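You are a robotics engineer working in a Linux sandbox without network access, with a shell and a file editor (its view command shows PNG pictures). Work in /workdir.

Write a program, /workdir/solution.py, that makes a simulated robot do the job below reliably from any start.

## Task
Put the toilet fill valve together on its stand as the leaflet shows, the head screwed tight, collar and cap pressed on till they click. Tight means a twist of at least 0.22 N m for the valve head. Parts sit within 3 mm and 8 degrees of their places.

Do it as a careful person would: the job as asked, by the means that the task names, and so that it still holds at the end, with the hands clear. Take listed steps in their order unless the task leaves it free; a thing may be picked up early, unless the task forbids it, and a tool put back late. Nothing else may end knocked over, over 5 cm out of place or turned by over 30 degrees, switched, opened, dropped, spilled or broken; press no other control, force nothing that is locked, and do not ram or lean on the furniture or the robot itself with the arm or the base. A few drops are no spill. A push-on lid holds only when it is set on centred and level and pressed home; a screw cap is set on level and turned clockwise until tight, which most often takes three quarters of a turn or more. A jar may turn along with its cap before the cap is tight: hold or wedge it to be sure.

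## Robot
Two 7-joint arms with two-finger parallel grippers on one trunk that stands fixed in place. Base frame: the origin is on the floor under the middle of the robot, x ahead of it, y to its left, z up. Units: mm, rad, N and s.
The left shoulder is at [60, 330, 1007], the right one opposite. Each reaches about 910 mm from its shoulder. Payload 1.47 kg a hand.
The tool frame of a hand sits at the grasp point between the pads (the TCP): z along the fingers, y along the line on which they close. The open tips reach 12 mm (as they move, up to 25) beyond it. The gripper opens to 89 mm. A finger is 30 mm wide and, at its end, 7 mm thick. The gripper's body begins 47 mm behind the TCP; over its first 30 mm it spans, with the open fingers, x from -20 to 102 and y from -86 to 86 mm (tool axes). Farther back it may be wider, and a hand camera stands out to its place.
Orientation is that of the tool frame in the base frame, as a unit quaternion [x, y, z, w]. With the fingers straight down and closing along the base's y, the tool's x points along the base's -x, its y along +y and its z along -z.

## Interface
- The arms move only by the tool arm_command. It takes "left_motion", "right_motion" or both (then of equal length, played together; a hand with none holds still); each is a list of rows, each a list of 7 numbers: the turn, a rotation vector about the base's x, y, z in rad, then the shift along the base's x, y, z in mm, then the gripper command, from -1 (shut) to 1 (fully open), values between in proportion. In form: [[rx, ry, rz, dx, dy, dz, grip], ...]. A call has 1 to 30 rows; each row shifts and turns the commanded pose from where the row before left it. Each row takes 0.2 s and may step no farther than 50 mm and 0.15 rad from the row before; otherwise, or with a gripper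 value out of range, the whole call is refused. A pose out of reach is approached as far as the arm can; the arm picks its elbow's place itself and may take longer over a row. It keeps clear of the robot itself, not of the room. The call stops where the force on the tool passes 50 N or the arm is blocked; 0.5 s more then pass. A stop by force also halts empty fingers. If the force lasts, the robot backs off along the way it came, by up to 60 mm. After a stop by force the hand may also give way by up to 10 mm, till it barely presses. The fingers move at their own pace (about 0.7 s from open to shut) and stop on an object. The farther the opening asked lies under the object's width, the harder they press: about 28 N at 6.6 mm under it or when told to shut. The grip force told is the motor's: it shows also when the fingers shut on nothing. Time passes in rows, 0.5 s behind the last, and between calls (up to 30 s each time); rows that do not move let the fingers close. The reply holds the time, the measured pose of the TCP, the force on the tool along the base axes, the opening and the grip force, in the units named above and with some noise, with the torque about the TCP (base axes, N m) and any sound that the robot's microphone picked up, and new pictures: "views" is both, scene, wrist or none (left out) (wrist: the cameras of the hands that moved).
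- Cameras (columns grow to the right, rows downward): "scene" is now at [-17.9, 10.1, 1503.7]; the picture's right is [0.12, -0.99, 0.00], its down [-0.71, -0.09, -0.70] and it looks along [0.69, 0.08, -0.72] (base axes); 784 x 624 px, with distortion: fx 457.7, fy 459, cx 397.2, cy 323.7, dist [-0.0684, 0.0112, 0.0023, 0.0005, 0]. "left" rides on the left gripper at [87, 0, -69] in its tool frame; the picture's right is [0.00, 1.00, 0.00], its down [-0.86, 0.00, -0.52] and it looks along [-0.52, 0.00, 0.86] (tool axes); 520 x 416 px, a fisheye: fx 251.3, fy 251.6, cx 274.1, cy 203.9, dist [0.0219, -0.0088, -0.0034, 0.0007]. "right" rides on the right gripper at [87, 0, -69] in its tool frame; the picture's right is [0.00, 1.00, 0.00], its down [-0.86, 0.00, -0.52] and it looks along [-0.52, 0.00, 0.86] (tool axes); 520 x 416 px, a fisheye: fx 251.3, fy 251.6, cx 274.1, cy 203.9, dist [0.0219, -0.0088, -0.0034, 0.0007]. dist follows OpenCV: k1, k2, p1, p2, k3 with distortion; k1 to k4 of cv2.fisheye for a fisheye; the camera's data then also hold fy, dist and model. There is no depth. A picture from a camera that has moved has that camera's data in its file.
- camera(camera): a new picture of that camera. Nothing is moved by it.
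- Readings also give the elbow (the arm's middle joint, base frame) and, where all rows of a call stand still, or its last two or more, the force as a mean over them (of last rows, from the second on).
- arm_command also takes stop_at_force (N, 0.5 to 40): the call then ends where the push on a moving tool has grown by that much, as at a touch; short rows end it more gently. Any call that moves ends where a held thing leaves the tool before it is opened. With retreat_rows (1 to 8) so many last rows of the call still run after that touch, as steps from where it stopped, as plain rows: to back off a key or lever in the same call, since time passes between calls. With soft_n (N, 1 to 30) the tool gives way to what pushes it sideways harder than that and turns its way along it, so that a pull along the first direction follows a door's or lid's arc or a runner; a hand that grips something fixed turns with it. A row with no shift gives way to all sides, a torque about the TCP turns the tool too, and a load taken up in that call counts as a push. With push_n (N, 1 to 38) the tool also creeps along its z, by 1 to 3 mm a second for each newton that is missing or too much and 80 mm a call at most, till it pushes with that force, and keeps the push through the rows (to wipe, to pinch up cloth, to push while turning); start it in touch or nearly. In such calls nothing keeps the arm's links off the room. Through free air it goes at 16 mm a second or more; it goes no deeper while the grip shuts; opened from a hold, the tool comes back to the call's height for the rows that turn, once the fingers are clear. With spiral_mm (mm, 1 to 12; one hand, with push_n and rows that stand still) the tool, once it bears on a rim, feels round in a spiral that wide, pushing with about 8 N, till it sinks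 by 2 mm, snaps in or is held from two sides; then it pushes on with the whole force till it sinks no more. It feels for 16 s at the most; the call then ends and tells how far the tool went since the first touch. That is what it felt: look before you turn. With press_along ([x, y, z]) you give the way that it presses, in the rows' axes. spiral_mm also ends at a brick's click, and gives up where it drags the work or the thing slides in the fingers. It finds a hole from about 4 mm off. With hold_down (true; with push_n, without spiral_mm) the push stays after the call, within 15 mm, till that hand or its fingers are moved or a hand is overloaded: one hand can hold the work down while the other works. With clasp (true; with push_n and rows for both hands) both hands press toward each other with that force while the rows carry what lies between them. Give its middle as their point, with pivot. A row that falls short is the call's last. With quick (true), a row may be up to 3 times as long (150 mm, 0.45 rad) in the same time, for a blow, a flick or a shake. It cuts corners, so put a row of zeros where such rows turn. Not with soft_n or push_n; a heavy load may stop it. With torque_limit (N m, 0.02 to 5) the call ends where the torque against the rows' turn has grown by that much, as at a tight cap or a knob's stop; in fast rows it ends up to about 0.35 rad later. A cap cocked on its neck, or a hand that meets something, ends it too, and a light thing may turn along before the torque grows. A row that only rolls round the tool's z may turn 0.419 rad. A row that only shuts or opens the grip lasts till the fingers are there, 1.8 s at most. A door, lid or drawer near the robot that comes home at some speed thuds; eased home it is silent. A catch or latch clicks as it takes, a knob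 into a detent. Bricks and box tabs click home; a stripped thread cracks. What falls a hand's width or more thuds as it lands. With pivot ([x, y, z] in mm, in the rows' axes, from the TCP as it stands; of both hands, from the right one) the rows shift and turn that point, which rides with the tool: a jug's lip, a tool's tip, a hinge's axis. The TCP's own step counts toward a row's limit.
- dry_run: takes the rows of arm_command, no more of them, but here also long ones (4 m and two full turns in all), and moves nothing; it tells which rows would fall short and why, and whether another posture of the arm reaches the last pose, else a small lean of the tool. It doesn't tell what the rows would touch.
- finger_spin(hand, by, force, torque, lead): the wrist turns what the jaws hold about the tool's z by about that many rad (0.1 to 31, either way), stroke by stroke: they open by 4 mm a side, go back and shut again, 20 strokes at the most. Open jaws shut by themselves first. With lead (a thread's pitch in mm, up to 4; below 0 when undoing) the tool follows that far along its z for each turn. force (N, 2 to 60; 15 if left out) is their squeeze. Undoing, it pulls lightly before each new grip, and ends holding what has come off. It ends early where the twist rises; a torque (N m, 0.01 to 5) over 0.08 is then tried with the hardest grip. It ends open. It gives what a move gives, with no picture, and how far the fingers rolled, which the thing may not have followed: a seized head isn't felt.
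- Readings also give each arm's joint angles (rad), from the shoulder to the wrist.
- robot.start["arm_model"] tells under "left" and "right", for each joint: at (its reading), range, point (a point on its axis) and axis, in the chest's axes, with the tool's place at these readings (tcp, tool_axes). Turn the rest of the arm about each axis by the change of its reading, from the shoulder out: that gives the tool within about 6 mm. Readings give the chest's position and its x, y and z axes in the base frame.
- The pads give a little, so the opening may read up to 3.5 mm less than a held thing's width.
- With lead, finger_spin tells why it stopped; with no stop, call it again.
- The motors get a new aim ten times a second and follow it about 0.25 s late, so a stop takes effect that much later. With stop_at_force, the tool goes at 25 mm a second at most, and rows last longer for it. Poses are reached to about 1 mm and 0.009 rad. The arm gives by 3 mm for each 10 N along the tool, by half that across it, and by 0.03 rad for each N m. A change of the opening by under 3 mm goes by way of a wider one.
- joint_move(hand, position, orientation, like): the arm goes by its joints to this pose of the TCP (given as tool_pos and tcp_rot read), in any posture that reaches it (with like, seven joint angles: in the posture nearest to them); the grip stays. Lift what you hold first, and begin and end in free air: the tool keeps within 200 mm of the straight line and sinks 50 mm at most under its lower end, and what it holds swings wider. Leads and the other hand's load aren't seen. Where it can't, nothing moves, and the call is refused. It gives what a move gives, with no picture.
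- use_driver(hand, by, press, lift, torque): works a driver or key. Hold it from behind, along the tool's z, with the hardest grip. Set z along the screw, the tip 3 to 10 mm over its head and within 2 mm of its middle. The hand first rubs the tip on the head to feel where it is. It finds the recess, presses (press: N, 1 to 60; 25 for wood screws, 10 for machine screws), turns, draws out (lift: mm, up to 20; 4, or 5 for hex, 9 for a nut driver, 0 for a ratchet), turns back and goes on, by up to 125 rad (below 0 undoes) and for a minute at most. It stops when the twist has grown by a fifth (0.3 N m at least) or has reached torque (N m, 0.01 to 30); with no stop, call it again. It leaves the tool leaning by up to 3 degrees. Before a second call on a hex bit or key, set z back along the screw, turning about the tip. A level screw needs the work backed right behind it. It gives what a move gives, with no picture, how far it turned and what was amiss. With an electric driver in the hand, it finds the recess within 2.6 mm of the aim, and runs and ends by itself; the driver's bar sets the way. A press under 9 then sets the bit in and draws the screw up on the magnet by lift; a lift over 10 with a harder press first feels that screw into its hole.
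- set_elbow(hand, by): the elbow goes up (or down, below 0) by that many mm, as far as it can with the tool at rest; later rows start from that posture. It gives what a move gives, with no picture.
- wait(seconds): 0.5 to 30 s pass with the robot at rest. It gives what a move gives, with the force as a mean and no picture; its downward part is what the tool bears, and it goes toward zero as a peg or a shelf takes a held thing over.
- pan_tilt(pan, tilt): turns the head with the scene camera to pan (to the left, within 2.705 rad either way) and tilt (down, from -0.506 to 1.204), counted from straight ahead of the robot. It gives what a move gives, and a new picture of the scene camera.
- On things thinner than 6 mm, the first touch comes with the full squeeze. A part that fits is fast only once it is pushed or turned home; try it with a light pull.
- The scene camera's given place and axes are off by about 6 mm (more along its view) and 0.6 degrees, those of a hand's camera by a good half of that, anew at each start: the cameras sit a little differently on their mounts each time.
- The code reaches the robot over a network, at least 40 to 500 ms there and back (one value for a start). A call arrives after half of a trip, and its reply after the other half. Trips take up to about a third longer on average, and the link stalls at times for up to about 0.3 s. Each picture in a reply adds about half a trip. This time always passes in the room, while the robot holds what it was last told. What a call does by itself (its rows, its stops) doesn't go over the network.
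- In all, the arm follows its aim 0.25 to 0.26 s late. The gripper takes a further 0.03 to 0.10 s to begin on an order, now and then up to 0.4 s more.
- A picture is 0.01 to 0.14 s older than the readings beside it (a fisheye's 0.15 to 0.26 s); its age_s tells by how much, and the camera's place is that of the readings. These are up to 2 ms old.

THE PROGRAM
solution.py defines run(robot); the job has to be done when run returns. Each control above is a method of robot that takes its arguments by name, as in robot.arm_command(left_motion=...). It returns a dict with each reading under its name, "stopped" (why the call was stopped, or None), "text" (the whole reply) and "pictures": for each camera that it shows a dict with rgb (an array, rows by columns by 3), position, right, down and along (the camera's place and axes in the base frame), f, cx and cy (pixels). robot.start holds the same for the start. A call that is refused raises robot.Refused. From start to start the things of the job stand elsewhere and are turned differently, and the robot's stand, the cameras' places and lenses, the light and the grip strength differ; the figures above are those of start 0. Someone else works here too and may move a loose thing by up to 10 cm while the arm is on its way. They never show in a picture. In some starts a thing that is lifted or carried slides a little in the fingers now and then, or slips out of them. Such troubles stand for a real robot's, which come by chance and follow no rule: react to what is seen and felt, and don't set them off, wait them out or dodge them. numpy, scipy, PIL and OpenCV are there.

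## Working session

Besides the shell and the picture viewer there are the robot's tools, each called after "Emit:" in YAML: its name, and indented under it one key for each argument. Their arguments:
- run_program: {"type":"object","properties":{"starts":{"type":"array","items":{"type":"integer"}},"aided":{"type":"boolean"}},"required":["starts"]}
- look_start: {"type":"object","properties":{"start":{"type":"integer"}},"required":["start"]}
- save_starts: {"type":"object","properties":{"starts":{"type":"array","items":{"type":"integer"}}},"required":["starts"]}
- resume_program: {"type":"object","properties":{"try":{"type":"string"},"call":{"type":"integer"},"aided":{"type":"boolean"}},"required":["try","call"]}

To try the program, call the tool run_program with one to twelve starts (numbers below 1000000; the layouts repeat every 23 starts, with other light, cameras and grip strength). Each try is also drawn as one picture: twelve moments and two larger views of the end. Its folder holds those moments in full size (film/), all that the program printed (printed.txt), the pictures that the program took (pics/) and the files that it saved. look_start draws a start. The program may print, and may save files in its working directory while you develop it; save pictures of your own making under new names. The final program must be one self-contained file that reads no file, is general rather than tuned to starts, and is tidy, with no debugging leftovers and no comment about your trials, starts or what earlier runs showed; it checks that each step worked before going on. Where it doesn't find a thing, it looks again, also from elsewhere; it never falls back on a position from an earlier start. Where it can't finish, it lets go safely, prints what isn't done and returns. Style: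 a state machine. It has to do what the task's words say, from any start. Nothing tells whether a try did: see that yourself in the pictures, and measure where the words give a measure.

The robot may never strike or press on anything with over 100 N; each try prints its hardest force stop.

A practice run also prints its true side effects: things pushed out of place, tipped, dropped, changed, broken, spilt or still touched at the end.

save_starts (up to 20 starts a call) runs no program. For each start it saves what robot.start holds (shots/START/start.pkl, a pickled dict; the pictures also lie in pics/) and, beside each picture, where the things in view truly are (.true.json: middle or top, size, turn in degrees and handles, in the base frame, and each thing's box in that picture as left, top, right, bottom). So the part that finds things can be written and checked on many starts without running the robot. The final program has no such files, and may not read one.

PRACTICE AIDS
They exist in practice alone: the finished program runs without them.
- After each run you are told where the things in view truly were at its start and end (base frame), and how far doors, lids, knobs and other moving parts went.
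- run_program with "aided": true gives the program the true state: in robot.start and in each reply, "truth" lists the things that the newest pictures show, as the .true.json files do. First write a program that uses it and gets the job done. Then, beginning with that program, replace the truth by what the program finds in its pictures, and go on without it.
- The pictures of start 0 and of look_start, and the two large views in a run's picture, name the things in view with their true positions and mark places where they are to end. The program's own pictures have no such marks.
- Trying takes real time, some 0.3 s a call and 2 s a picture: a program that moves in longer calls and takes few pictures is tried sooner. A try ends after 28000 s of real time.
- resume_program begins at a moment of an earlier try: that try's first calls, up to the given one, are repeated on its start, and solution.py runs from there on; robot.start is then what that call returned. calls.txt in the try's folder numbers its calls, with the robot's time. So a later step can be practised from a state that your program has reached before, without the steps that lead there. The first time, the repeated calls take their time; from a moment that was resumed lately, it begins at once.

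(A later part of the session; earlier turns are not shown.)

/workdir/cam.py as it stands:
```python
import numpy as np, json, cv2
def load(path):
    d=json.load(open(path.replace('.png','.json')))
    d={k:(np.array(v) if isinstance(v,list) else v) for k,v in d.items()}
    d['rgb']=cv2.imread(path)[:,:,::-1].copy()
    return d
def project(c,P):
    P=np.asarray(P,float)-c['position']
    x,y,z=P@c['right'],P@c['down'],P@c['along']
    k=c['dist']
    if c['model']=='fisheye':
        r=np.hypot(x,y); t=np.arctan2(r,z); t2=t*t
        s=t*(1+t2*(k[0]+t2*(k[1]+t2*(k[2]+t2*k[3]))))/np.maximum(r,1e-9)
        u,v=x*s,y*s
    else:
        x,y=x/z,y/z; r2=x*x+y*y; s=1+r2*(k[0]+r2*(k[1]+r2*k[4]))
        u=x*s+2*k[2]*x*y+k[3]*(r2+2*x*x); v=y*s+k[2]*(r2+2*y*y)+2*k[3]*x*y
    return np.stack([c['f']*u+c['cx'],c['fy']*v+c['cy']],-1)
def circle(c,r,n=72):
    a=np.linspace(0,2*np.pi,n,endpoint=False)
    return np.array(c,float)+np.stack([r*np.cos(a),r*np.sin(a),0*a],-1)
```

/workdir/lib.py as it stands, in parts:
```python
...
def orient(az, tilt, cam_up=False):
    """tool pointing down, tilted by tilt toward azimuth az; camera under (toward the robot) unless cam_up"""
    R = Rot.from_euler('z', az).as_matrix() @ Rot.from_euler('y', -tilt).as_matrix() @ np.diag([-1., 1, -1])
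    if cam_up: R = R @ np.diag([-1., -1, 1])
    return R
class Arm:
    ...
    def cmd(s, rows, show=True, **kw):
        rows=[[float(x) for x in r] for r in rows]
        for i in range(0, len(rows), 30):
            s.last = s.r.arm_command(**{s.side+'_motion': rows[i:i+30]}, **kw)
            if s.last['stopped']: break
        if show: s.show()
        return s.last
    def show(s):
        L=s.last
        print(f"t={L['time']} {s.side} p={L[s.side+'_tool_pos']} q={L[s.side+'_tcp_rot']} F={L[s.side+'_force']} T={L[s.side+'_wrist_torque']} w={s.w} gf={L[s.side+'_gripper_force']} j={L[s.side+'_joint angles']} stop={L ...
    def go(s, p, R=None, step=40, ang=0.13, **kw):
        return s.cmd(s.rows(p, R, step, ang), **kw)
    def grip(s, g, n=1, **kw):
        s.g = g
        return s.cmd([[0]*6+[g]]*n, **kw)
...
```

View /workdir/m.png

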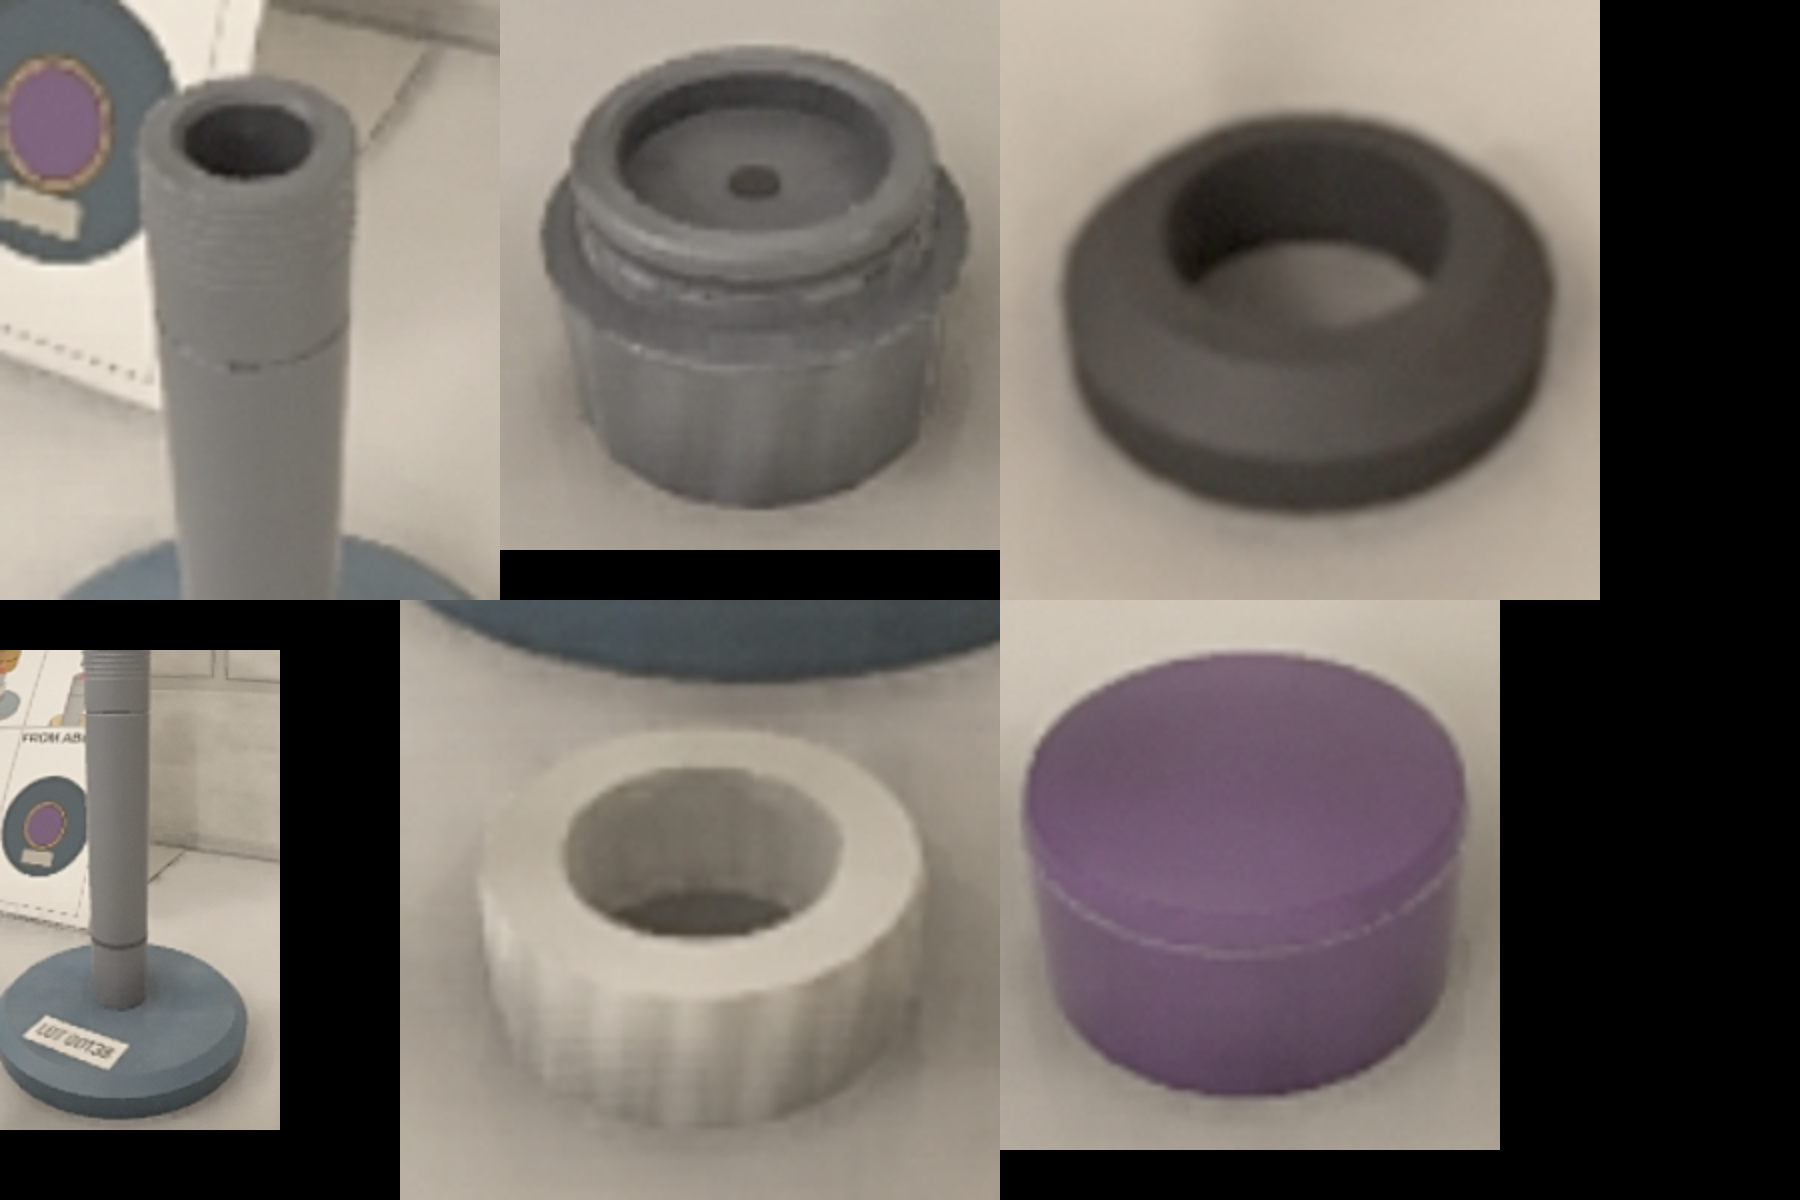

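```bash
cd /workdir; cat > solution.py <<'EOF'
import sys; sys.path.insert(0,'/workdir')
from lib import *
def run(robot):
    A=Arm(robot,'right')
    R=orient(0.4,0.4)
    A.go([650,-100,1000],R)
    for i in range(4): A.cmd([[0,0,0,0,0,0,1]])
    print('small')
    for i in range(6): A.cmd([[0,0,0,0.5,0,0,1]])
    print('5mm')
    for i in range(6): A.cmd([[0,0,0,0,5*(-1)**i,0,1]])
    print('50mm')
    for i in range(6): A.cmd([[0,0,0,0,25*(-1)**i,0,1]]*2)
    print('converge')
    for i in range(6): A.go([650,-100,1000],R)
    print('grip')
    for g in (0.5,0,-0.5,-0.8,-1,1): A.grip(g,views='wrist')
    A.go([708,-30,980],R)
    A.go([708,-30,895],R,views='wrist')
    robot.wait(seconds=1); 
    A.grip(-1,3,views='wrist')
    A.cmd([[0,0,0,0,0,2,-1]]*5+[[0]*6+[-1]]*4,views='wrist')
    A.cmd([[0,0,0,0,0,2,-1]]*5+[[0]*6+[-1]]*4,views='wrist')
    print(A.last['truth'][0]); print(A.last['text'])
    A.cmd([[0,0,0,0,0,-2,-1]]*12,stop_at_force=8)
    print(A.last['text'])
    A.grip(1)
    A.go([708,-30,980],R)
EOF
```

```text
(no output)
```

Emit:
run_program:
  starts: [3]
  aided: true

```text
start 3: the program ran to its end; ended at 66 s after 44 calls; force stops 0; side effects: pressed on panel door leaf with the arm or base; picture: runs/005_start3/film.png
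truly, at the start (base frame, mm): valve stand middle [708.0, -30.0, 822.0], turned -95.0 degrees; cone washer middle [650.0, 237.0, 747.0], turned -116.0 degrees; float cup middle [656.0, 120.0, 765.0], turned 4.0 degrees; inlet filter middle [726.0, 113.0, 755.0], turned 4.0 degrees; valve seal middle [574.0, -297.0, 749.0], turned -77.0 degrees; lock collar middle [601.0, -47.0, 748.0], turned -86.0 degrees; valve head middle [602.0, -204.0, 757.0], turned -138.0 degrees; valve cap middle [755.0, -189.0, 754.0], turned 174.0 degrees; filter holder middle [595.0, -115.0, 748.0], turned -90.0 degrees
truly, at the end (base frame, mm): valve stand middle [800.0, -49.0, 822.0], turned -97.0 degrees; cone washer middle [650.0, 237.0, 747.0], turned -116.0 degrees; float cup middle [656.0, 120.0, 765.0], turned 4.0 degrees; inlet filter middle [726.0, 113.0, 755.0], turned 4.0 degrees; valve seal middle [574.0, -297.0, 749.0], turned -77.0 degrees; lock collar middle [601.0, -47.0, 748.0], turned -86.0 degrees; valve head middle [602.0, -204.0, 757.0], turned -138.0 degrees; valve cap middle [755.0, -189.0, 754.0], turned 174.0 degrees; filter holder middle [595.0, -115.0, 748.0], turned -90.0 degrees; leaflet middle [889.0, 236.0, 873.0], turned -91.0 degrees
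-49.0, 822.0], 'size': [116.0, 116.0, 165.0], 'yaw': -97.0, 'tilt': 0, 'foot_top_z': [740.0, 905.0]}
time: 59.0
left_tool_pos: [388.6, 559.5, 1059.0]
left_tcp_rot: [0.002, 1.0, 0.002, 0.002]
left_force: [0.4, 0.1, 0.3]
left_mean force: [0.23, 0.06, -0.05]
left_wrist_torque: [0.0, -0.03, -0.02]
left_grip_width: 88.6
left_gripper_force: 0.0
left_joint angles: [-0.913, -0.281, 0.264, 2.058, 0.073, 1.353, 2.463]
left_elbow: [51.1, 295.2, 1302.6]
right_tool_pos: [708.0, -30.3, 913.8]
right_tcp_rot: [-0.194, 0.96, 0.04, 0.196]
right_force: [-0.7, 0.2, -0.4]
right_mean force: [-0.04, -0.09, -0.12]
right_wrist_torque: [0.01, 0.01, -0.03]
right_grip_width: 0.0
right_gripper_force: 22.5
right_joint angles: [0.124, 0.658, 0.408, 1.466, -0.396, 0.682, -2.875]
right_elbow: [272.3, -283.5, 1209.8]
right joints allow a turn about the tool's z of: [6.283, -0.349]
chest position: [0.1, 0.3, 1007.0]
chest axes: [[1.0, 0.0, 0.0], [0.0, 1.0, 0.0], [0.0, 0.0, 1.0]]
head pan, tilt: [-0.258, 0.639]
hardest press of base, trunk or arm so far: 147 N
stops so far: 1
t=62.3 right p=[708.4, -30.4, 889.7] q=[-0.194, 0.96, 0.04, 0.195] F=[-0.3, 0.5, 0.2] T=[0.02, -0.04, 0.0] w=0.0 gf=22.7 j=[0.131, 0.688, 0.394, 1.485, -0.417, 0.634, -2.859] stop=None {}
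time: 62.3
left_tool_pos: [388.6, 559.5, 1059.0]
left_tcp_rot: [0.002, 1.0, 0.002, 0.002]
left_force: [0.4, -0.6, 0.5]
left_wrist_torque: [-0.02, 0.0, -0.01]
left_grip_width: 88.6
left_gripper_force: 0.1
left_joint angles: [-0.913, -0.281, 0.264, 2.058, 0.073, 1.353, 2.463]
left_elbow: [51.1, 295.2, 1302.6]
right_tool_pos: [708.4, -30.4, 889.7]
right_tcp_rot: [-0.194, 0.96, 0.04, 0.195]
right_force: [-0.3, 0.5, 0.2]
right_wrist_torque: [0.02, -0.04, 0.0]
right_grip_width: 0.0
right_gripper_force: 22.7
right_joint angles: [0.131, 0.688, 0.394, 1.485, -0.417, 0.634, -2.859]
right_elbow: [280.6, -281.6, 1203.6]
right joints allow a turn about the tool's z of: [6.283, -0.349]
chest position: [0.1, 0.3, 1007.0]
chest axes: [[1.0, 0.0, 0.0], [0.0, 1.0, 0.0], [0.0, 0.0, 1.0]]
head pan, tilt: [-0.258, 0.639]
hardest press of base, trunk or arm so far: 147 N
stops so far: 1
t=64.0 right p=[708.4, -30.3, 890.2] q=[-0.194, 0.96, 0.04, 0.196] F=[-0.6, -0.2, 0.5] T=[0.02, -0.01, 0.0] w=88.9 gf=0.1 j=[0.131, 0.688, 0.394, 1.485, -0.417, 0.634, -2.859] stop=None {}
t=65.5 right p=[708.0, -29.1, 980.3] q=[-0.195, 0.96, 0.04, 0.196] F=[0.6, 0.4, 1.7] T=[-0.02, 0.01, -0.01] w=88.9 gf=0.2 j=[0.113, 0.604, 0.45, 1.365, -0.361, 0.836, -2.909] stop=None {}
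```

```bash
cd /workdir; cat $(ls -d runs/* | tail -1)/printed.txt | sed 's/ j=\[[^]]*\]//' | cut -c1-220
```

```text
t=4.6 right p=[379.9, -291.1, 1081.2] q=[0.03, 0.999, -0.019, -0.001] F=[0.0, 1.1, -0.5] T=[0.0, 0.0, 0.03] w=88.7 gf=0.0 stop=stopped in row 1 (right hand): the arm was blocked; the commanded pose is now the measured on
t=5.6 right p=[380.0, -290.9, 1081.4] q=[0.03, 0.999, -0.018, -0.001] F=[0.5, -0.9, 1.1] T=[0.03, 0.01, -0.03] w=88.7 gf=0.0 stop=None {}
t=6.6 right p=[380.0, -290.9, 1081.3] q=[0.03, 0.999, -0.018, -0.001] F=[0.6, -0.1, 0.1] T=[-0.02, 0.01, -0.04] w=88.7 gf=0.0 stop=None {}
t=7.6 right p=[380.0, -290.9, 1081.3] q=[0.03, 0.999, -0.018, -0.001] F=[-0.6, 0.6, -1.1] T=[0.02, 0.02, -0.01] w=88.7 gf=0.1 stop=None {}
t=8.6 right p=[380.0, -290.9, 1081.3] q=[0.03, 0.999, -0.018, -0.001] F=[-0.8, -0.7, 0.5] T=[0.03, -0.02, -0.02] w=88.7 gf=0.1 stop=None {}
small
t=9.6 right p=[380.0, -290.9, 1081.3] q=[0.03, 0.999, -0.018, -0.001] F=[-0.5, 0.3, 0.2] T=[0.01, -0.01, -0.02] w=88.7 gf=0.1 stop=None {}
t=10.8 right p=[381.1, -291.1, 1081.3] q=[0.03, 0.999, -0.018, 0.0] F=[-0.2, 0.7, 0.5] T=[0.0, 0.01, 0.0] w=88.7 gf=0.0 stop=None {}
t=11.8 right p=[381.9, -291.1, 1081.3] q=[0.03, 0.999, -0.018, 0.0] F=[-0.2, 0.4, 0.3] T=[-0.01, -0.01, 0.02] w=88.7 gf=0.0 stop=None {}
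t=12.8 right p=[381.9, -291.1, 1081.3] q=[0.03, 0.999, -0.018, 0.0] F=[1.2, -0.1, 0.7] T=[0.02, -0.02, 0.0] w=88.7 gf=0.0 stop=None {}
t=13.8 right p=[381.9, -291.1, 1081.3] q=[0.03, 0.999, -0.018, 0.0] F=[0.0, 0.3, -0.1] T=[-0.04, 0.03, -0.02] w=88.7 gf=0.1 stop=None {}
t=14.8 right p=[382.7, -290.7, 1081.3] q=[0.03, 0.999, -0.018, 0.0] F=[-0.1, -0.6, -0.5] T=[0.01, -0.02, 0.01] w=88.7 gf=0.1 stop=None {}
5mm
t=15.8 right p=[383.4, -286.0, 1081.2] q=[0.03, 0.999, -0.018, 0.0] F=[0.6, -0.7, -1.4] T=[-0.02, 0.06, -0.02] w=88.7 gf=0.1 stop=None {}
t=16.8 right p=[383.3, -290.5, 1081.2] q=[0.03, 0.999, -0.018, 0.0] F=[0.4, 0.1, 0.6] T=[0.0, 0.03, 0.03] w=88.7 gf=0.0 stop=None {}
t=17.8 right p=[383.0, -285.5, 1081.1] q=[0.03, 0.999, -0.018, 0.0] F=[0.1, -0.6, -0.8] T=[0.02, 0.02, -0.02] w=88.7 gf=0.2 stop=None {}
t=18.8 right p=[382.9, -290.4, 1081.0] q=[0.03, 0.999, -0.018, 0.0] F=[-0.1, 0.2, -0.1] T=[-0.01, -0.01, 0.0] w=88.7 gf=0.1 stop=None {}
t=19.8 right p=[383.3, -285.7, 1081.1] q=[0.03, 0.999, -0.018, 0.0] F=[-0.4, 0.2, 0.5] T=[-0.02, 0.01, -0.01] w=88.7 gf=0.1 stop=None {}
t=20.8 right p=[382.7, -290.7, 1080.8] q=[0.03, 0.999, -0.018, 0.0] F=[-0.5, -0.5, 0.6] T=[-0.01, 0.01, -0.03] w=88.7 gf=0.1 stop=None {}
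50mm
t=22.0 right p=[382.4, -240.7, 1082.1] q=[0.03, 0.999, -0.019, 0.0] F=[-0.1, -0.7, 0.5] T=[-0.01, 0.0, 0.01] w=88.7 gf=0.0 stop=None {}
t=23.2 right p=[382.4, -290.2, 1081.4] q=[0.03, 0.999, -0.017, -0.001] F=[-0.5, 0.9, 0.0] T=[0.02, 0.01, -0.01] w=88.7 gf=0.0 stop=None {}
t=24.4 right p=[382.5, -240.1, 1081.3] q=[0.03, 0.999, -0.02, -0.001] F=[-0.8, -0.7, 0.0] T=[-0.02, -0.04, 0.0] w=88.7 gf=0.1 stop=None {}
t=25.6 right p=[383.2, -290.2, 1081.7] q=[0.029, 0.999, -0.018, 0.0] F=[-0.3, 0.0, -0.2] T=[-0.05, -0.01, 0.04] w=88.7 gf=0.1 stop=None {}
t=26.8 right p=[382.4, -241.0, 1081.4] q=[0.03, 0.999, -0.019, -0.001] F=[-0.5, 0.1, -0.8] T=[0.03, 0.01, -0.02] w=88.7 gf=0.1 stop=None {}
t=28.0 right p=[383.2, -290.7, 1081.6] q=[0.029, 0.999, -0.018, 0.0] F=[0.3, 0.0, 0.6] T=[-0.01, -0.02, 0.02] w=88.7 gf=0.0 stop=None {}
converge
t=32.2 right p=[649.3, -99.4, 998.3] q=[-0.193, 0.961, 0.039, 0.195] F=[0.2, -0.9, -0.4] T=[-0.02, -0.01, 0.06] w=88.7 gf=0.0 stop=None {}
t=33.9 right p=[650.4, -99.2, 1001.1] q=[-0.193, 0.961, 0.039, 0.195] F=[-0.2, -0.5, 0.9] T=[0.01, -0.02, 0.0] w=88.7 gf=0.1 stop=None {}
t=34.9 right p=[650.0, -100.0, 999.7] q=[-0.197, 0.96, 0.04, 0.195] F=[0.0, 0.8, 0.1] T=[-0.02, -0.02, -0.04] w=88.7 gf=0.1 stop=None {}
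t=35.9 right p=[650.2, -100.3, 999.8] q=[-0.197, 0.96, 0.04, 0.195] F=[0.1, 0.9, 0.7] T=[-0.01, -0.01, 0.0] w=88.7 gf=0.1 stop=None {}
t=36.9 right p=[649.9, -100.8, 1000.8] q=[-0.193, 0.961, 0.039, 0.195] F=[0.3, 0.0, 0.9] T=[-0.01, 0.0, -0.01] w=88.7 gf=0.0 stop=None {}
t=37.9 right p=[650.0, -100.8, 999.5] q=[-0.193, 0.961, 0.039, 0.195] F=[-0.1, -0.4, 0.6] T=[0.0, 0.0, 0.04] w=88.7 gf=0.1 stop=None {}
grip
t=39.1 right p=[649.0, -100.1, 999.8] q=[-0.193, 0.961, 0.039, 0.195] F=[0.1, -0.4, -0.6] T=[0.02, 0.03, -0.01] w=66.9 gf=0.1 stop=None {}
t=40.5 right p=[649.0, -100.1, 999.8] q=[-0.193, 0.961, 0.039, 0.195] F=[-0.1, -0.4, 0.0] T=[-0.02, -0.02, -0.02] w=44.7 gf=0.0 stop=None {}
t=41.9 right p=[649.0, -100.1, 999.8] q=[-0.193, 0.961, 0.039, 0.195] F=[0.4, -0.2, 0.5] T=[0.0, 0.01, -0.02] w=21.9 gf=0.0 stop=None {}
t=43.2 right p=[649.0, -100.1, 999.8] q=[-0.193, 0.961, 0.039, 0.195] F=[1.0, 0.5, 0.0] T=[-0.03, 0.01, 0.01] w=7.9 gf=0.0 stop=None {}
t=44.6 right p=[649.0, -100.1, 999.8] q=[-0.193, 0.961, 0.039, 0.195] F=[0.2, -0.2, -0.7] T=[0.02, -0.01, -0.04] w=0.0 gf=22.4 stop=None {}
t=46.4 right p=[649.0, -100.1, 999.8] q=[-0.193, 0.961, 0.039, 0.195] F=[0.1, -0.8, -0.5] T=[0.0, 0.01, 0.03] w=89.0 gf=0.0 stop=None {}
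t=47.9 right p=[708.6, -29.8, 980.9] q=[-0.195, 0.961, 0.039, 0.192] F=[0.1, 0.7, -0.4] T=[0.03, -0.02, 0.0] w=89.0 gf=0.0 stop=None {}
t=49.5 right p=[707.6, -30.6, 894.2] q=[-0.195, 0.96, 0.04, 0.195] F=[0.1, -0.2, 0.2] T=[0.02, -0.02, 0.03] w=89.0 gf=0.0 stop=None {}
t=53.5 right p=[708.1, -30.7, 894.7] q=[-0.194, 0.96, 0.04, 0.196] F=[1.0, -0.6, 0.4] T=[0.0, -0.01, -0.01] w=0.0 gf=23.0 stop=None {}
t=56.2 right p=[708.2, -30.7, 904.2] q=[-0.194, 0.96, 0.04, 0.196] F=[0.8, -0.5, -0.3] T=[0.02, 0.0, 0.03] w=0.0 gf=22.8 stop=None {}
t=59.0 right p=[708.0, -30.3, 913.8] q=[-0.194, 0.96, 0.04, 0.196] F=[-0.7, 0.2, -0.4] T=[0.01, 0.01, -0.03] w=0.0 gf=22.5 stop=None {}
{'name': 'valve stand', 'centre': [800.0, -49.0, 822.0], 'size': [116.0, 116.0, 165.0], 'yaw': -97.0, 'tilt': 0, 'foot_top_z': [740.0, 905.0]}
time: 59.0
left_tool_pos: [388.6, 559.5, 1059.0]
left_tcp_rot: [0.002, 1.0, 0.002, 0.002]
left_force: [0.4, 0.1, 0.3]
left_mean force: [0.23, 0.06, -0.05]
left_wrist_torque: [0.0, -0.03, -0.02]
left_grip_width: 88.6
left_gripper_force: 0.0
left_joint angles: [-0.913, -0.281, 0.264, 2.058, 0.073, 1.353, 2.463]
left_elbow: [51.1, 295.2, 1302.6]
right_tool_pos: [708.0, -30.3, 913.8]
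right_tcp_rot: [-0.194, 0.96, 0.04, 0.196]
right_force: [-0.7, 0.2, -0.4]
right_mean force: [-0.04, -0.09, -0.12]
right_wrist_torque: [0.01, 0.01, -0.03]
right_grip_width: 0.0
right_gripper_force: 22.5
right_joint angles: [0.124, 0.658, 0.408, 1.466, -0.396, 0.682, -2.875]
right_elbow: [272.3, -283.5, 1209.8]
right joints allow a turn about the tool's z of: [6.283, -0.349]
chest position: [0.1, 0.3, 1007.0]
chest axes: [[1.0, 0.0, 0.0], [0.0, 1.0, 0.0], [0.0, 0.0, 1.0]]
head pan, tilt: [-0.258, 0.639]
hardest press of base, trunk or arm so far: 147 N
stops so far: 1
t=62.3 right p=[708.4, -30.4, 889.7] q=[-0.194, 0.96, 0.04, 0.195] F=[-0.3, 0.5, 0.2] T=[0.02, -0.04, 0.0] w=0.0 gf=22.7 stop=None {}
time: 62.3
left_tool_pos: [388.6, 559.5, 1059.0]
left_tcp_rot: [0.002, 1.0, 0.002, 0.002]
left_force: [0.4, -0.6, 0.5]
left_wrist_torque: [-0.02, 0.0, -0.01]
left_grip_width: 88.6
left_gripper_force: 0.1
left_joint angles: [-0.913, -0.281, 0.264, 2.058, 0.073, 1.353, 2.463]
left_elbow: [51.1, 295.2, 1302.6]
right_tool_pos: [708.4, -30.4, 889.7]
right_tcp_rot: [-0.194, 0.96, 0.04, 0.195]
right_force: [-0.3, 0.5, 0.2]
right_wrist_torque: [0.02, -0.04, 0.0]
right_grip_width: 0.0
right_gripper_force: 22.7
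right_joint angles: [0.131, 0.688, 0.394, 1.485, -0.417, 0.634, -2.859]
right_elbow: [280.6, -281.6, 1203.6]
right joints allow a turn about the tool's z of: [6.283, -0.349]
chest position: [0.1, 0.3, 1007.0]
chest axes: [[1.0, 0.0, 0.0], [0.0, 1.0, 0.0], [0.0, 0.0, 1.0]]
head pan, tilt: [-0.258, 0.639]
hardest press of base, trunk or arm so far: 147 N
stops so far: 1
t=64.0 right p=[708.4, -30.3, 890.2] q=[-0.194, 0.96, 0.04, 0.196] F=[-0.6, -0.2, 0.5] T=[0.02, -0.01, 0.0] w=88.9 gf=0.1 stop=None {}
t=65.5 right p=[708.0, -29.1, 980.3] q=[-0.195, 0.96, 0.04, 0.196] F=[0.6, 0.4, 1.7] T=[-0.02, 0.01, -0.01] w=88.9 gf=0.2 stop=None {}
```

```bash
cd /workdir; head -3 runs/005_start3/printed.txt; sed -n 26,32p runs/005_start3/printed.txt; grep right runs/004_start3/printed.txt | grep '^t=' | cut -c1-260 | head -8;  python3 -c "
import pickle
for s in range(23):
    d=pickle.load(open(f'shots/{s}/start.pkl','rb'))
    print(s,d['left_joint angles'],d['right_joint angles'],d['right_elbow'])
"
```

```text
t=4.6 right p=[379.9, -291.1, 1081.2] q=[0.03, 0.999, -0.019, -0.001] F=[0.0, 1.1, -0.5] T=[0.0, 0.0, 0.03] w=88.7 gf=0.0 j=[0.707, -0.581, -0.401, 2.189, -0.251, 1.513, -2.698] stop=stopped in row 1 (right hand): the arm was blocked; the commanded pose is now the measured one {}
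t=5.6 right p=[380.0, -290.9, 1081.4] q=[0.03, 0.999, -0.018, -0.001] F=[0.5, -0.9, 1.1] T=[0.03, 0.01, -0.03] w=88.7 gf=0.0 j=[0.707, -0.581, -0.401, 2.189, -0.251, 1.513, -2.698] stop=None {}
t=6.6 right p=[380.0, -290.9, 1081.3] q=[0.03, 0.999, -0.018, -0.001] F=[0.6, -0.1, 0.1] T=[-0.02, 0.01, -0.04] w=88.7 gf=0.0 j=[0.707, -0.581, -0.401, 2.189, -0.251, 1.513, -2.698] stop=None {}
t=28.0 right p=[383.2, -290.7, 1081.6] q=[0.029, 0.999, -0.018, 0.0] F=[0.3, 0.0, 0.6] T=[-0.01, -0.02, 0.02] w=88.7 gf=0.0 j=[0.7, -0.569, -0.401, 2.182, -0.246, 1.51, -2.709] stop=None {}
converge
t=32.2 right p=[649.3, -99.4, 998.3] q=[-0.193, 0.961, 0.039, 0.195] F=[0.2, -0.9, -0.4] T=[-0.02, -0.01, 0.06] w=88.7 gf=0.0 j=[-0.009, 0.278, 0.421, 1.77, -0.157, 0.719, -3.065] stop=None {}
t=33.9 right p=[650.4, -99.2, 1001.1] q=[-0.193, 0.961, 0.039, 0.195] F=[-0.2, -0.5, 0.9] T=[0.01, -0.02, 0.0] w=88.7 gf=0.1 j=[-0.007, 0.279, 0.421, 1.761, -0.157, 0.728, -3.065] stop=None {}
t=34.9 right p=[650.0, -100.0, 999.7] q=[-0.197, 0.96, 0.04, 0.195] F=[0.0, 0.8, 0.1] T=[-0.02, -0.02, -0.04] w=88.7 gf=0.1 j=[-0.07, 0.286, 0.489, 1.765, -0.182, 0.728, -3.061] stop=None {}
t=35.9 right p=[650.2, -100.3, 999.8] q=[-0.197, 0.96, 0.04, 0.195] F=[0.1, 0.9, 0.7] T=[-0.01, -0.01, 0.0] w=88.7 gf=0.1 j=[-0.07, 0.286, 0.487, 1.763, -0.182, 0.728, -3.061] stop=None {}
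t=36.9 right p=[649.9, -100.8, 1000.8] q=[-0.193, 0.961, 0.039, 0.195] F=[0.3, 0.0, 0.9] T=[-0.01, 0.0, -0.01] w=88.7 gf=0.0 j=[-0.068, 0.284, 0.485, 1.763, -0.185, 0.73, -3.051] stop=None {}
t=34.8 right p=[602.1, -46.2, 878.9] q=[-0.099, 0.984, 0.015, 0.149] F=[1.3, 0.6, 0.3] T=[0.0, 0.04, -0.01] w=88.7 gf=0.1 j=[0.771, 0.401, -0.291, 1.895, 0.04, 0.574, -2.855] stop=None {}
t=36.3 right p=[599.7, -47.4, 792.5] q=[-0.099, 0.984, 0.015, 0.149] F=[-0.6, 0.2, -0.8] T=[-0.02, -0.02, -0.01] w=88.7 gf=0.3 j=[0.688, 0.552, -0.197, 1.943, 0.019, 0.372, -2.826] stop=None {}
t=37.9 right p=[600.9, -47.2, 876.7] q=[-0.1, 0.984, 0.015, 0.149] F=[0.2, -0.4, -0.6] T=[0.01, 0.01, -0.06] w=88.7 gf=0.1 j=[0.686, 0.391, -0.199, 1.904, -0.026, 0.565, -2.812] stop=None {}
t=39.3 right p=[595.0, -115.7, 881.1] q=[-0.099, 0.984, 0.016, 0.149] F=[0.2, -0.6, -0.4] T=[-0.03, 0.04, -0.01] w=88.7 gf=0.0 j=[0.583, 0.281, -0.195, 2.054, -0.007, 0.517, -2.936] stop=None {}
t=40.6 right p=[595.1, -114.5, 795.6] q=[-0.096, 0.984, 0.014, 0.147] F=[0.2, 0.3, 0.2] T=[-0.02, 0.04, -0.01] w=88.7 gf=0.0 j=[0.473, 0.452, -0.084, 2.086, -0.077, 0.314, -2.864] stop=None {}
t=42.2 right p=[595.2, -116.4, 880.0] q=[-0.101, 0.984, 0.015, 0.149] F=[-0.1, -0.2, -0.6] T=[-0.01, -0.02, 0.03] w=88.7 gf=0.0 j=[0.445, 0.278, -0.058, 2.054, -0.08, 0.515, -2.889] stop=None {}
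t=44.4 right p=[602.5, -201.8, 886.8] q=[-0.098, 0.984, 0.015, 0.148] F=[0.2, -0.3, -0.6] T=[-0.01, 0.03, 0.03] w=88.7 gf=0.1 j=[0.152, 0.209, 0.084, 2.129, -0.058, 0.504, -3.063] stop=None {}
t=45.8 right p=[601.5, -203.0, 802.6] q=[-0.098, 0.984, 0.014, 0.149] F=[0.5, 0.0, -0.6] T=[0.01, -0.01, -0.03] w=88.7 gf=0.0 j=[0.033, 0.389, 0.185, 2.173, -0.243, 0.293, -2.923] stop=None {}
0 [0.557, -0.18, -0.093, 2.107, -0.017, 1.215, -2.67] [0.819, -0.358, -0.188, 2.059, -0.066, 1.435, -2.491] [32.2, -375.6, 1299.1]
1 [0.901, -0.323, -0.243, 2.066, -0.079, 1.391, -2.457] [0.935, -0.634, -0.518, 2.175, -0.298, 1.538, -2.627] [-1.4, -458.7, 1268.7]
2 [1.339, -0.433, -0.819, 2.196, -0.326, 1.269, -2.473] [0.585, -0.361, -0.218, 2.246, -0.08, 1.25, -2.737] [21.4, -369.9, 1298.4]
3 [-0.916, -0.278, 0.262, 2.056, 0.073, 1.354, 2.461] [0.677, -0.59, -0.356, 2.204, -0.195, 1.499, -2.751] [-23.9, -417.9, 1278.1]
4 [0.667, -0.332, -0.255, 2.047, -0.082, 1.415, -2.704] [0.504, -0.377, -0.15, 2.096, -0.056, 1.419, -2.768] [12.6, -365.4, 1297.1]
5 [0.908, -0.14, -0.384, 1.998, -0.054, 1.272, -2.599] [0.674, -0.41, -0.433, 2.22, -0.175, 1.302, -2.822] [16.7, -390.7, 1297.1]
6 [0.89, -0.304, -0.225, 1.951, -0.068, 1.487, -2.461] [1.419, -0.492, -0.873, 2.187, -0.384, 1.306, -2.426] [84.7, -444.0, 1282.1]
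7 [1.18, -0.452, -0.679, 2.147, -0.284, 1.365, -2.531] [0.93, -0.162, -0.424, 2.089, -0.072, 1.201, -2.604] [77.8, -345.1, 1305.0]
8 [0.908, -0.14, -0.384, 1.998, -0.054, 1.274, -2.599] [0.353, -0.447, -0.072, 2.176, -0.031, 1.412, -2.848] [-14.0, -360.1, 1295.2]
9 [0.592, -0.246, -0.15, 1.984, -0.037, 1.4, -2.69] [0.614, -0.339, -0.216, 2.039, -0.072, 1.435, -2.723] [24.8, -368.3, 1299.5]
10 [0.614, -0.162, -0.136, 2.098, -0.024, 1.204, -2.653] [0.531, -0.473, -0.017, 2.129, -0.009, 1.487, -2.627] [-14.0, -375.6, 1291.8]
11 [0.927, -0.166, -0.405, 1.948, -0.066, 1.346, -2.601] [1.487, -0.422, -0.883, 2.039, -0.328, 1.389, -2.431] [91.3, -421.2, 1289.2]
12 [0.473, -0.122, 0.028, 1.993, 0.003, 1.271, -2.642] [1.323, -0.714, -0.717, 2.082, -0.445, 1.632, -2.431] [50.8, -494.2, 1257.8]
13 [0.667, -0.257, -0.019, 1.967, -0.005, 1.433, -2.492] [1.155, -0.614, -0.661, 2.178, -0.363, 1.477, -2.517] [35.3, -466.5, 1270.1]
14 [0.489, 0.271, 0.321, 1.564, -0.087, 1.321, -2.321] [-1.337, -0.644, 0.068, 2.45, 0.042, 1.333, 1.848] [30.9, -198.5, 1270.3]
15 [1.091, -0.559, -0.426, 2.121, -0.222, 1.539, -2.41] [0.937, -0.318, -0.271, 2.061, -0.086, 1.388, -2.445] [46.0, -373.3, 1298.8]
16 [1.059, -0.372, -0.375, 2.012, -0.134, 1.478, -2.421] [1.375, -0.609, -0.805, 2.157, -0.429, 1.447, -2.416] [68.5, -470.9, 1267.7]
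17 [0.74, -0.208, -0.26, 1.965, -0.054, 1.377, -2.646] [1.443, -0.412, -0.897, 2.176, -0.337, 1.25, -2.443] [90.7, -422.6, 1289.6]
18 [0.641, -0.236, -0.199, 2.145, -0.049, 1.229, -2.679] [0.616, -0.337, -0.22, 2.089, -0.073, 1.382, -2.717] [25.1, -366.8, 1299.7]
19 [0.661, 0.031, 0.169, 1.738, -0.005, 1.374, -2.309] [-1.22, -0.419, 0.621, 2.073, 0.243, 1.421, 2.463] [60.1, -244.4, 1295.0]
20 [1.066, -0.469, -0.396, 2.053, -0.176, 1.527, -2.424] [1.11, -0.538, -0.436, 2.101, -0.218, 1.536, -2.403] [31.0, -436.6, 1282.8]
21 [0.482, -0.023, 0.087, 1.923, 0.002, 1.243, -2.573] [1.131, -0.67, -0.721, 2.194, -0.424, 1.494, -2.578] [26.6, -479.7, 1261.1]
22 [0.871, -0.274, -0.199, 1.937, -0.054, 1.475, -2.457] [0.346, -0.429, -0.056, 2.217, -0.024, 1.353, -2.841] [-8.5, -354.8, 1294.4]
```

View /workdir/runs/005_start3/film.png

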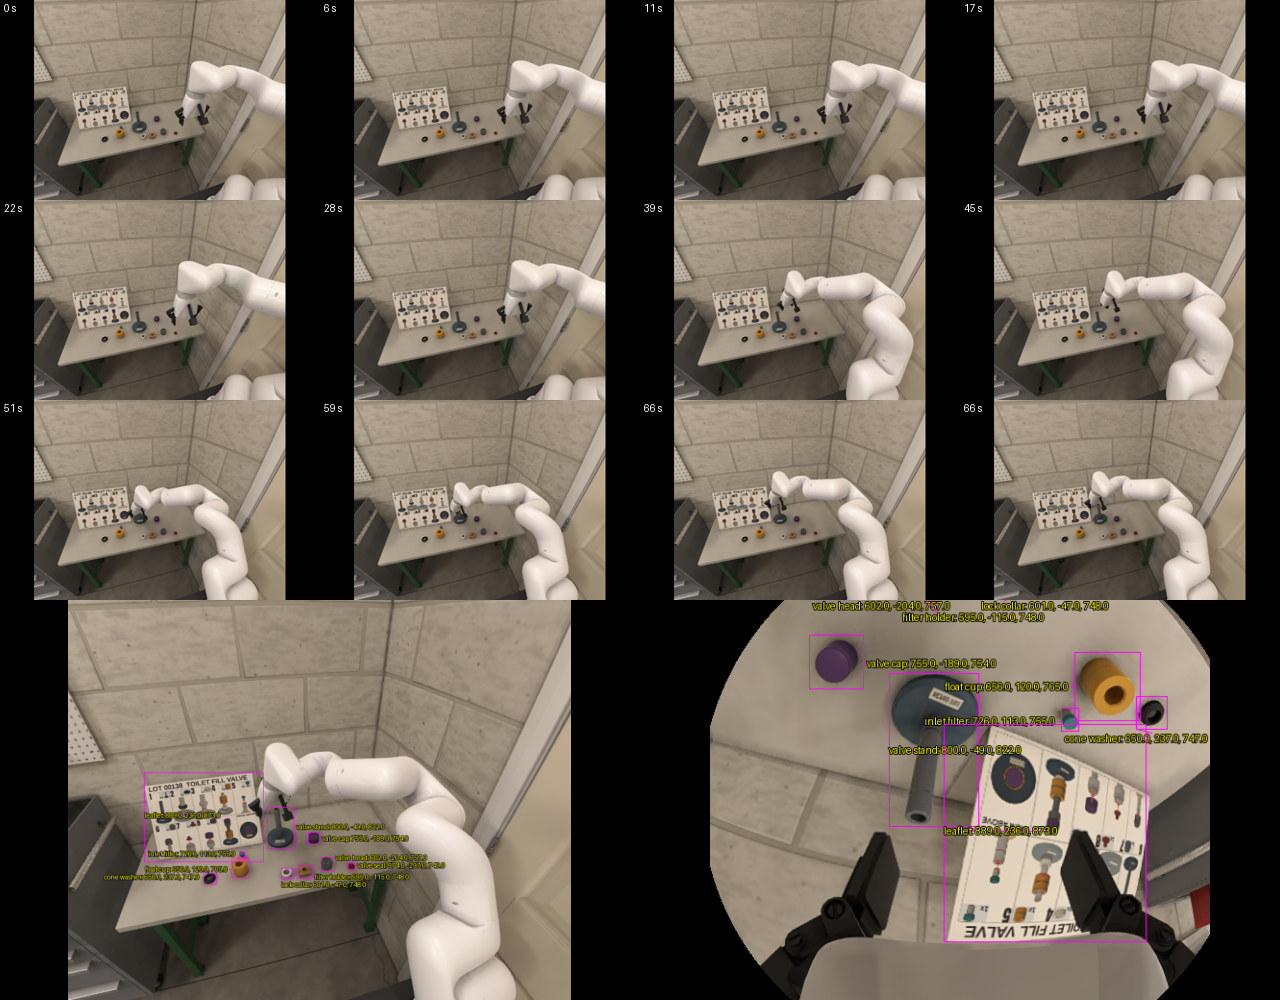

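```bash
cd /workdir; cat >> cam.py <<'EOF'
def rays(c,uv):
    uv=np.asarray(uv,float).reshape(-1,1,2)
    K=np.array([[c['f'],0,c['cx']],[0,c['fy'],c['cy']],[0,0,1.]])
    if c['model']=='fisheye':
        d=(uv[:,0]-[c['cx'],c['cy']])/[c['f'],c['fy']]; td=np.hypot(*d.T); t=td.copy(); k=c['dist']
        for _ in range(8):
            t2=t*t; t=td/(1+t2*(k[0]+t2*(k[1]+t2*(k[2]+t2*k[3]))))
        s=np.sin(t)/np.maximum(td,1e-9); v=np.c_[d*s[:,None],np.cos(t)]
    else:
        n=cv2.undistortPoints(uv,K,np.asarray(c['dist'],float))[:,0]; v=np.c_[n,np.ones(len(n))]
        v/=np.linalg.norm(v,axis=1)[:,None]
    return v@np.array([c['right'],c['down'],c['along']])
def onplane(c,uv,z):
    r=rays(c,uv); return c['position']+r*((z-c['position'][2])/r[:,2])[:,None]
EOF
python3 -c "
from cam import *
np.set_printoptions(precision=0,suppress=True)
c=load('shots/0/pics/000_scene.png')
print('s0 table',onplane(c,[(165,372),(677,423),(622,270),(420,254)],740))
print('s0 floor',onplane(c,[(575,450),(588,610),(200,483)],0))
c=load('shots/3/pics/000_scene.png')
print('s3 table',onplane(c,[(75,513),(533,415),(490,312),(132,363),(143,404),(303,378)],740))
print('s3 floor',onplane(c,[(482,515),(522,592)],0))
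c=load('shots/12/pics/000_scene.png')
print('s12 table',onplane(c,[(125,448),(540,323),(465,235)],740))
print('s12 floor',onplane(c,[(485,430),(520,480)],0))
c=load('shots/1/pics/000_scene.png')
print('s1 table',onplane(c,[(233,349),(625,362)],740))
print('s1 floor',onplane(c,[(540,440),(552,503),(260,430)],0))
import json,glob
for s in range(23):
  for cam in ['scene','left','right']:
    for t in json.load(open(f'shots/{s}/pics/000_{cam}.true.json'))['things']:
        if t['name']=='leaflet': print(s,t)
"; grep -o "{'name': 'leaflet[^}]*}" runs/*/printed.txt | head -2
```

```text
s0 table [[ 516.  576.  740.]
 [ 516. -480.  740.]
 [ 989. -475.  740.]
 [ 989.   68.  740.]]
s0 floor [[ 873. -537.    0.]
 [ 348. -506.    0.]
 [ 587.  774.    0.]]
s3 table [[ 530.  537.  740.]
 [ 528. -529.  740.]
 [ 981. -625.  740.]
 [1013.  543.  740.]
 [ 825.  466.  740.]
 [ 817.   34.  740.]]
s3 floor [[ 640. -547.    0.]
 [ 348. -567.    0.]]
s12 table [[ 513.  393.  740.]
 [ 512. -650.  740.]
 [ 959. -653.  740.]]
s12 floor [[ 585. -660.    0.]
 [ 345. -683.    0.]]
s1 table [[ 521.  472.  740.]
 [ 521. -581.  740.]]
s1 floor [[ 614. -603.    0.]
 [ 353. -598.    0.]
 [ 608.  649.    0.]]
runs/004_start3/printed.txt:{'name': 'leaflet', 'centre': [889.0, 236.0, 873.0], 'size': [420.0, 193.0, 265.0], 'yaw': -91.0, 'tilt': 0, 'foot_top_z': [740.0, 1005.0]}
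```

```bash
cd /workdir; cat >> lib.py <<'EOF'

def rodr(a,t):
    K=np.array([[0,-a[2],a[1]],[a[2],0,-a[0]],[-a[1],a[0],0]])
    return np.eye(3)+np.sin(t)*K+(1-np.cos(t))*K@K
class Kin:
    def __init__(s,start,side):
        m=start['arm_model'][side]; s.at=np.array(m['at']); s.rng=np.array(m['range'])
        o=np.array(start['chest position'])
        s.pt=np.array(m['point'])+o; s.ax=np.array(m['axis']); s.ax/=np.linalg.norm(s.ax,axis=1)[:,None]
        s.tcp=np.array(m['tcp'])+o; s.R0=np.array(m['tool_axes']).T
    def fk(s,q):
        R=np.eye(3); t=np.zeros(3); P=[];A=[]
        for i in range(7):
            P.append(R@s.pt[i]+t); A.append(R@s.ax[i])
            Ri=rodr(s.ax[i],q[i]-s.at[i]); t=t+R@(s.pt[i]-Ri@s.pt[i]); R=R@Ri
        return R@s.tcp+t,R@s.R0,np.array(P),np.array(A)
    def ik(s,p,R,q0,j3=0.):
        q=np.array(q0,float); q[2]=j3; idx=[0,1,3,4,5,6]
        for it in range(100):
            t,Rc,P,A=s.fk(q)
            e=np.r_[(np.array(p)-t)/300,Rot.from_matrix(R@Rc.T).as_rotvec()]
            if np.linalg.norm(e)<1e-4: return q
            J=np.r_[np.cross(A,t-P).T/300,A.T][:,idx]
            d=J.T@np.linalg.solve(J@J.T+1e-3*np.eye(6),e); d*=min(1,0.3/np.abs(d).max())
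            q[idx]+=d; q=np.clip(q,s.rng[:,0],s.rng[:,1])
        return None
EOF
python3 -c "
from lib import *
np.set_printoptions(precision=2,suppress=True,linewidth=200)
d=pickle.load(open('shots/3/start.pkl','rb'))
for side in ['right','left']:
  K=Kin(d,side)
  print(K.fk(np.zeros(7)))
K=Kin(d,'right')
for j in ([0.131, 0.688, 0.394, 1.485, -0.417, 0.634, -2.859],[-1.213, 0.365, 1.278, 2.269, -0.593, 0.532, -2.869]):
  t,R,P,A=K.fk(j); print(t,Rot.from_matrix(R).as_quat(),P[3])
for th in (0,0.4,0.8,1.2,1.5):
  print(th,K.ik([680,-100,780],orient(0.35,th,True),[0.3,0.5,0,1.6,0,0.8,0]))
"
```

```text
(array([ -40.88, -329.67, 1889.31]), array([[-1., -0.,  0.],
       [ 0., -1., -0.],
       [ 0., -0.,  1.]]), array([[  60.1 , -329.7 , 1007.  ],
       [  60.1 , -329.7 , 1007.  ],
       [  60.04, -329.71, 1299.99],
       [ 112.6 , -329.7 , 1299.96],
       [  35.09, -329.65, 1642.49],
       [  35.09, -329.65, 1642.49],
       [ -40.89, -329.67, 1739.51]]), array([[ 0.,  0.,  1.],
       [ 0.,  1.,  0.],
       [ 0., -0.,  1.],
       [ 0.,  1.,  0.],
       [ 0.,  0.,  1.],
       [ 0.,  1., -0.],
       [ 0., -0.,  1.]]))
(array([ -40.91,  330.27, 1889.25]), array([[-1., -0., -0.],
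       [ 0., -1., -0.],
       [-0., -0.,  1.]]), array([[  60.1 ,  330.3 , 1007.  ],
       [  60.1 ,  330.3 , 1007.  ],
       [  60.07,  330.3 , 1300.02],
       [ 112.64,  330.32, 1300.  ],
       [  35.11,  330.28, 1642.46],
       [  35.11,  330.28, 1642.46],
       [ -40.9 ,  330.28, 1739.45]]), array([[ 0.,  0., -1.],
       [ 0.,  1.,  0.],
       [-0.,  0., -1.],
       [-0.,  1., -0.],
       [ 0., -0., -1.],
       [-0.,  1.,  0.],
       [ 0.,  0., -1.]]))
[708.67 -29.74 890.25] [-0.19  0.96  0.04  0.2 ] [ 279.02 -280.52 1202.54]
[ 573.86 -294.97  878.66] [-0.1   0.98  0.01  0.15] [ 148.79 -423.25 1275.27]
0 [ 0.35  0.87  0.    1.29 -0.    0.97  0.  ]
0.4 [ 0.35  0.68  0.    1.81 -0.01  0.26  0.01]
0.8 [ 0.36  0.74  0.    2.04  0.01 -0.43 -0.01]
1.2 [ 0.36  0.99  0.    2.    0.01 -1.04 -0.  ]
1.5 [ 0.36  1.24  0.    1.79  0.01 -1.39 -0.  ]
```

```bash
cd /workdir; cat >> lib.py <<'EOF'

SH={'left':np.array([60,330,1007.]),'right':np.array([60,-330,1007.])}
def tip(w): return 12+np.sqrt(55**2-(w/2-8.9)**2)-42.04
def gcmd(w): return float(np.clip(w/44.5-1,-1,1))
def radial(side,p): d=np.array(p[:2])-SH[side][:2]; return float(np.arctan2(d[1],d[0]))
def jmove(A,p,R,K):
    sg=1 if A.side=='right' else -1
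    q=K.ik(p,R,[sg*radial(A.side,p),0.5,0,1.6,0,0.5,0])
    print('jmove like',np.round(q,2))
    A.last=A.r.joint_move(hand=A.side,position=[float(x) for x in p],orientation=[float(x) for x in Rot.from_matrix(R).as_quat()],like=[float(x) for x in q])
    A.show()
def truth(A,name,cam=None):
    r=A.r.camera(camera=cam or A.side)
    for t in r['truth']:
        if t['name']==name:
            print(t); return np.array(t['centre'])
    print('not seen',name)
def extra(L):
    for l in L['text'].split('\n'):
        if not l.startswith(('left','right','time','chest','head pan')): print('   >>',l)
EOF
cat > solution.py <<'EOF'
import sys; sys.path.insert(0,'/workdir')
from lib import *
def run(robot):
    A=Arm(robot,'left'); K=Kin(robot.start,'left')
    th=1.26
    p=np.array([706,323,747.])
    R=orient(radial('left',p),th,True)
    jmove(A,[500,300,1000],orient(0,0.3,True),K)
    jmove(A,[680,323,900],R,K)
    for name,w in (('cone washer',44),('lock collar',39)):
        p=truth(A,name,'scene') if name!='cone washer' else truth(A,name)
        if p is None: p=np.array([618,297,748.])
        az=radial('left',p); R=orient(az,th,True); u=np.array([np.cos(az),np.sin(az),0])
        h=1.5+tip(w)*np.cos(th)+15*np.sin(th)
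        off=10
        A.g=gcmd(w+20)
        A.go(np.r_[p[:2],740+h+150]-u*off,R)
        A.go(np.r_[p[:2],740+h+50]-u*off,R)
        p=truth(A,name)
        g=np.r_[p[:2],740+h]-u*off
        A.go(g+[0,0,15],R)
        A.go(g-[0,0,6],R,step=3,stop_at_force=4); extra(A.last)
        A.go(g,R,views='wrist')
        A.grip(-1,views='wrist')
        A.go(g+[0,0,50],R,views='wrist')
        A.go(g+[0,0,200],R)
        s=truth(A,'valve stand')
        if s is None: s=truth(A,'valve stand','scene')
        az=radial('left',s); R=orient(az,th,True); u=np.array([np.cos(az),np.sin(az),0])
        A.go(np.r_[s[:2],905+h+30]-u*off,R)
        s=truth(A,'valve stand')
        c=truth(A,name)
        t=np.r_[s[:2],905+h]-u*off
        A.go(t+[0,0,5],R)
        A.go(t+[0,0,5],R,views='wrist')
        A.go(t-[0,0,25],R,step=4,stop_at_force=5,views='wrist'); extra(A.last)
        if A.last['stopped']: return
        A.go(t-[0,0,160],R,step=6,stop_at_force=8,views='wrist'); extra(A.last)
        print([t for t in A.last['truth'] if t['name']==name])
        if name=='lock collar': return
        A.grip(gcmd(w+20),views='wrist')
        A.go(A.p-u*60+[0,0,20],R,views='wrist')
        A.go(A.p+[0,0,150],R)
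EOF
```

```text
(no output)
```

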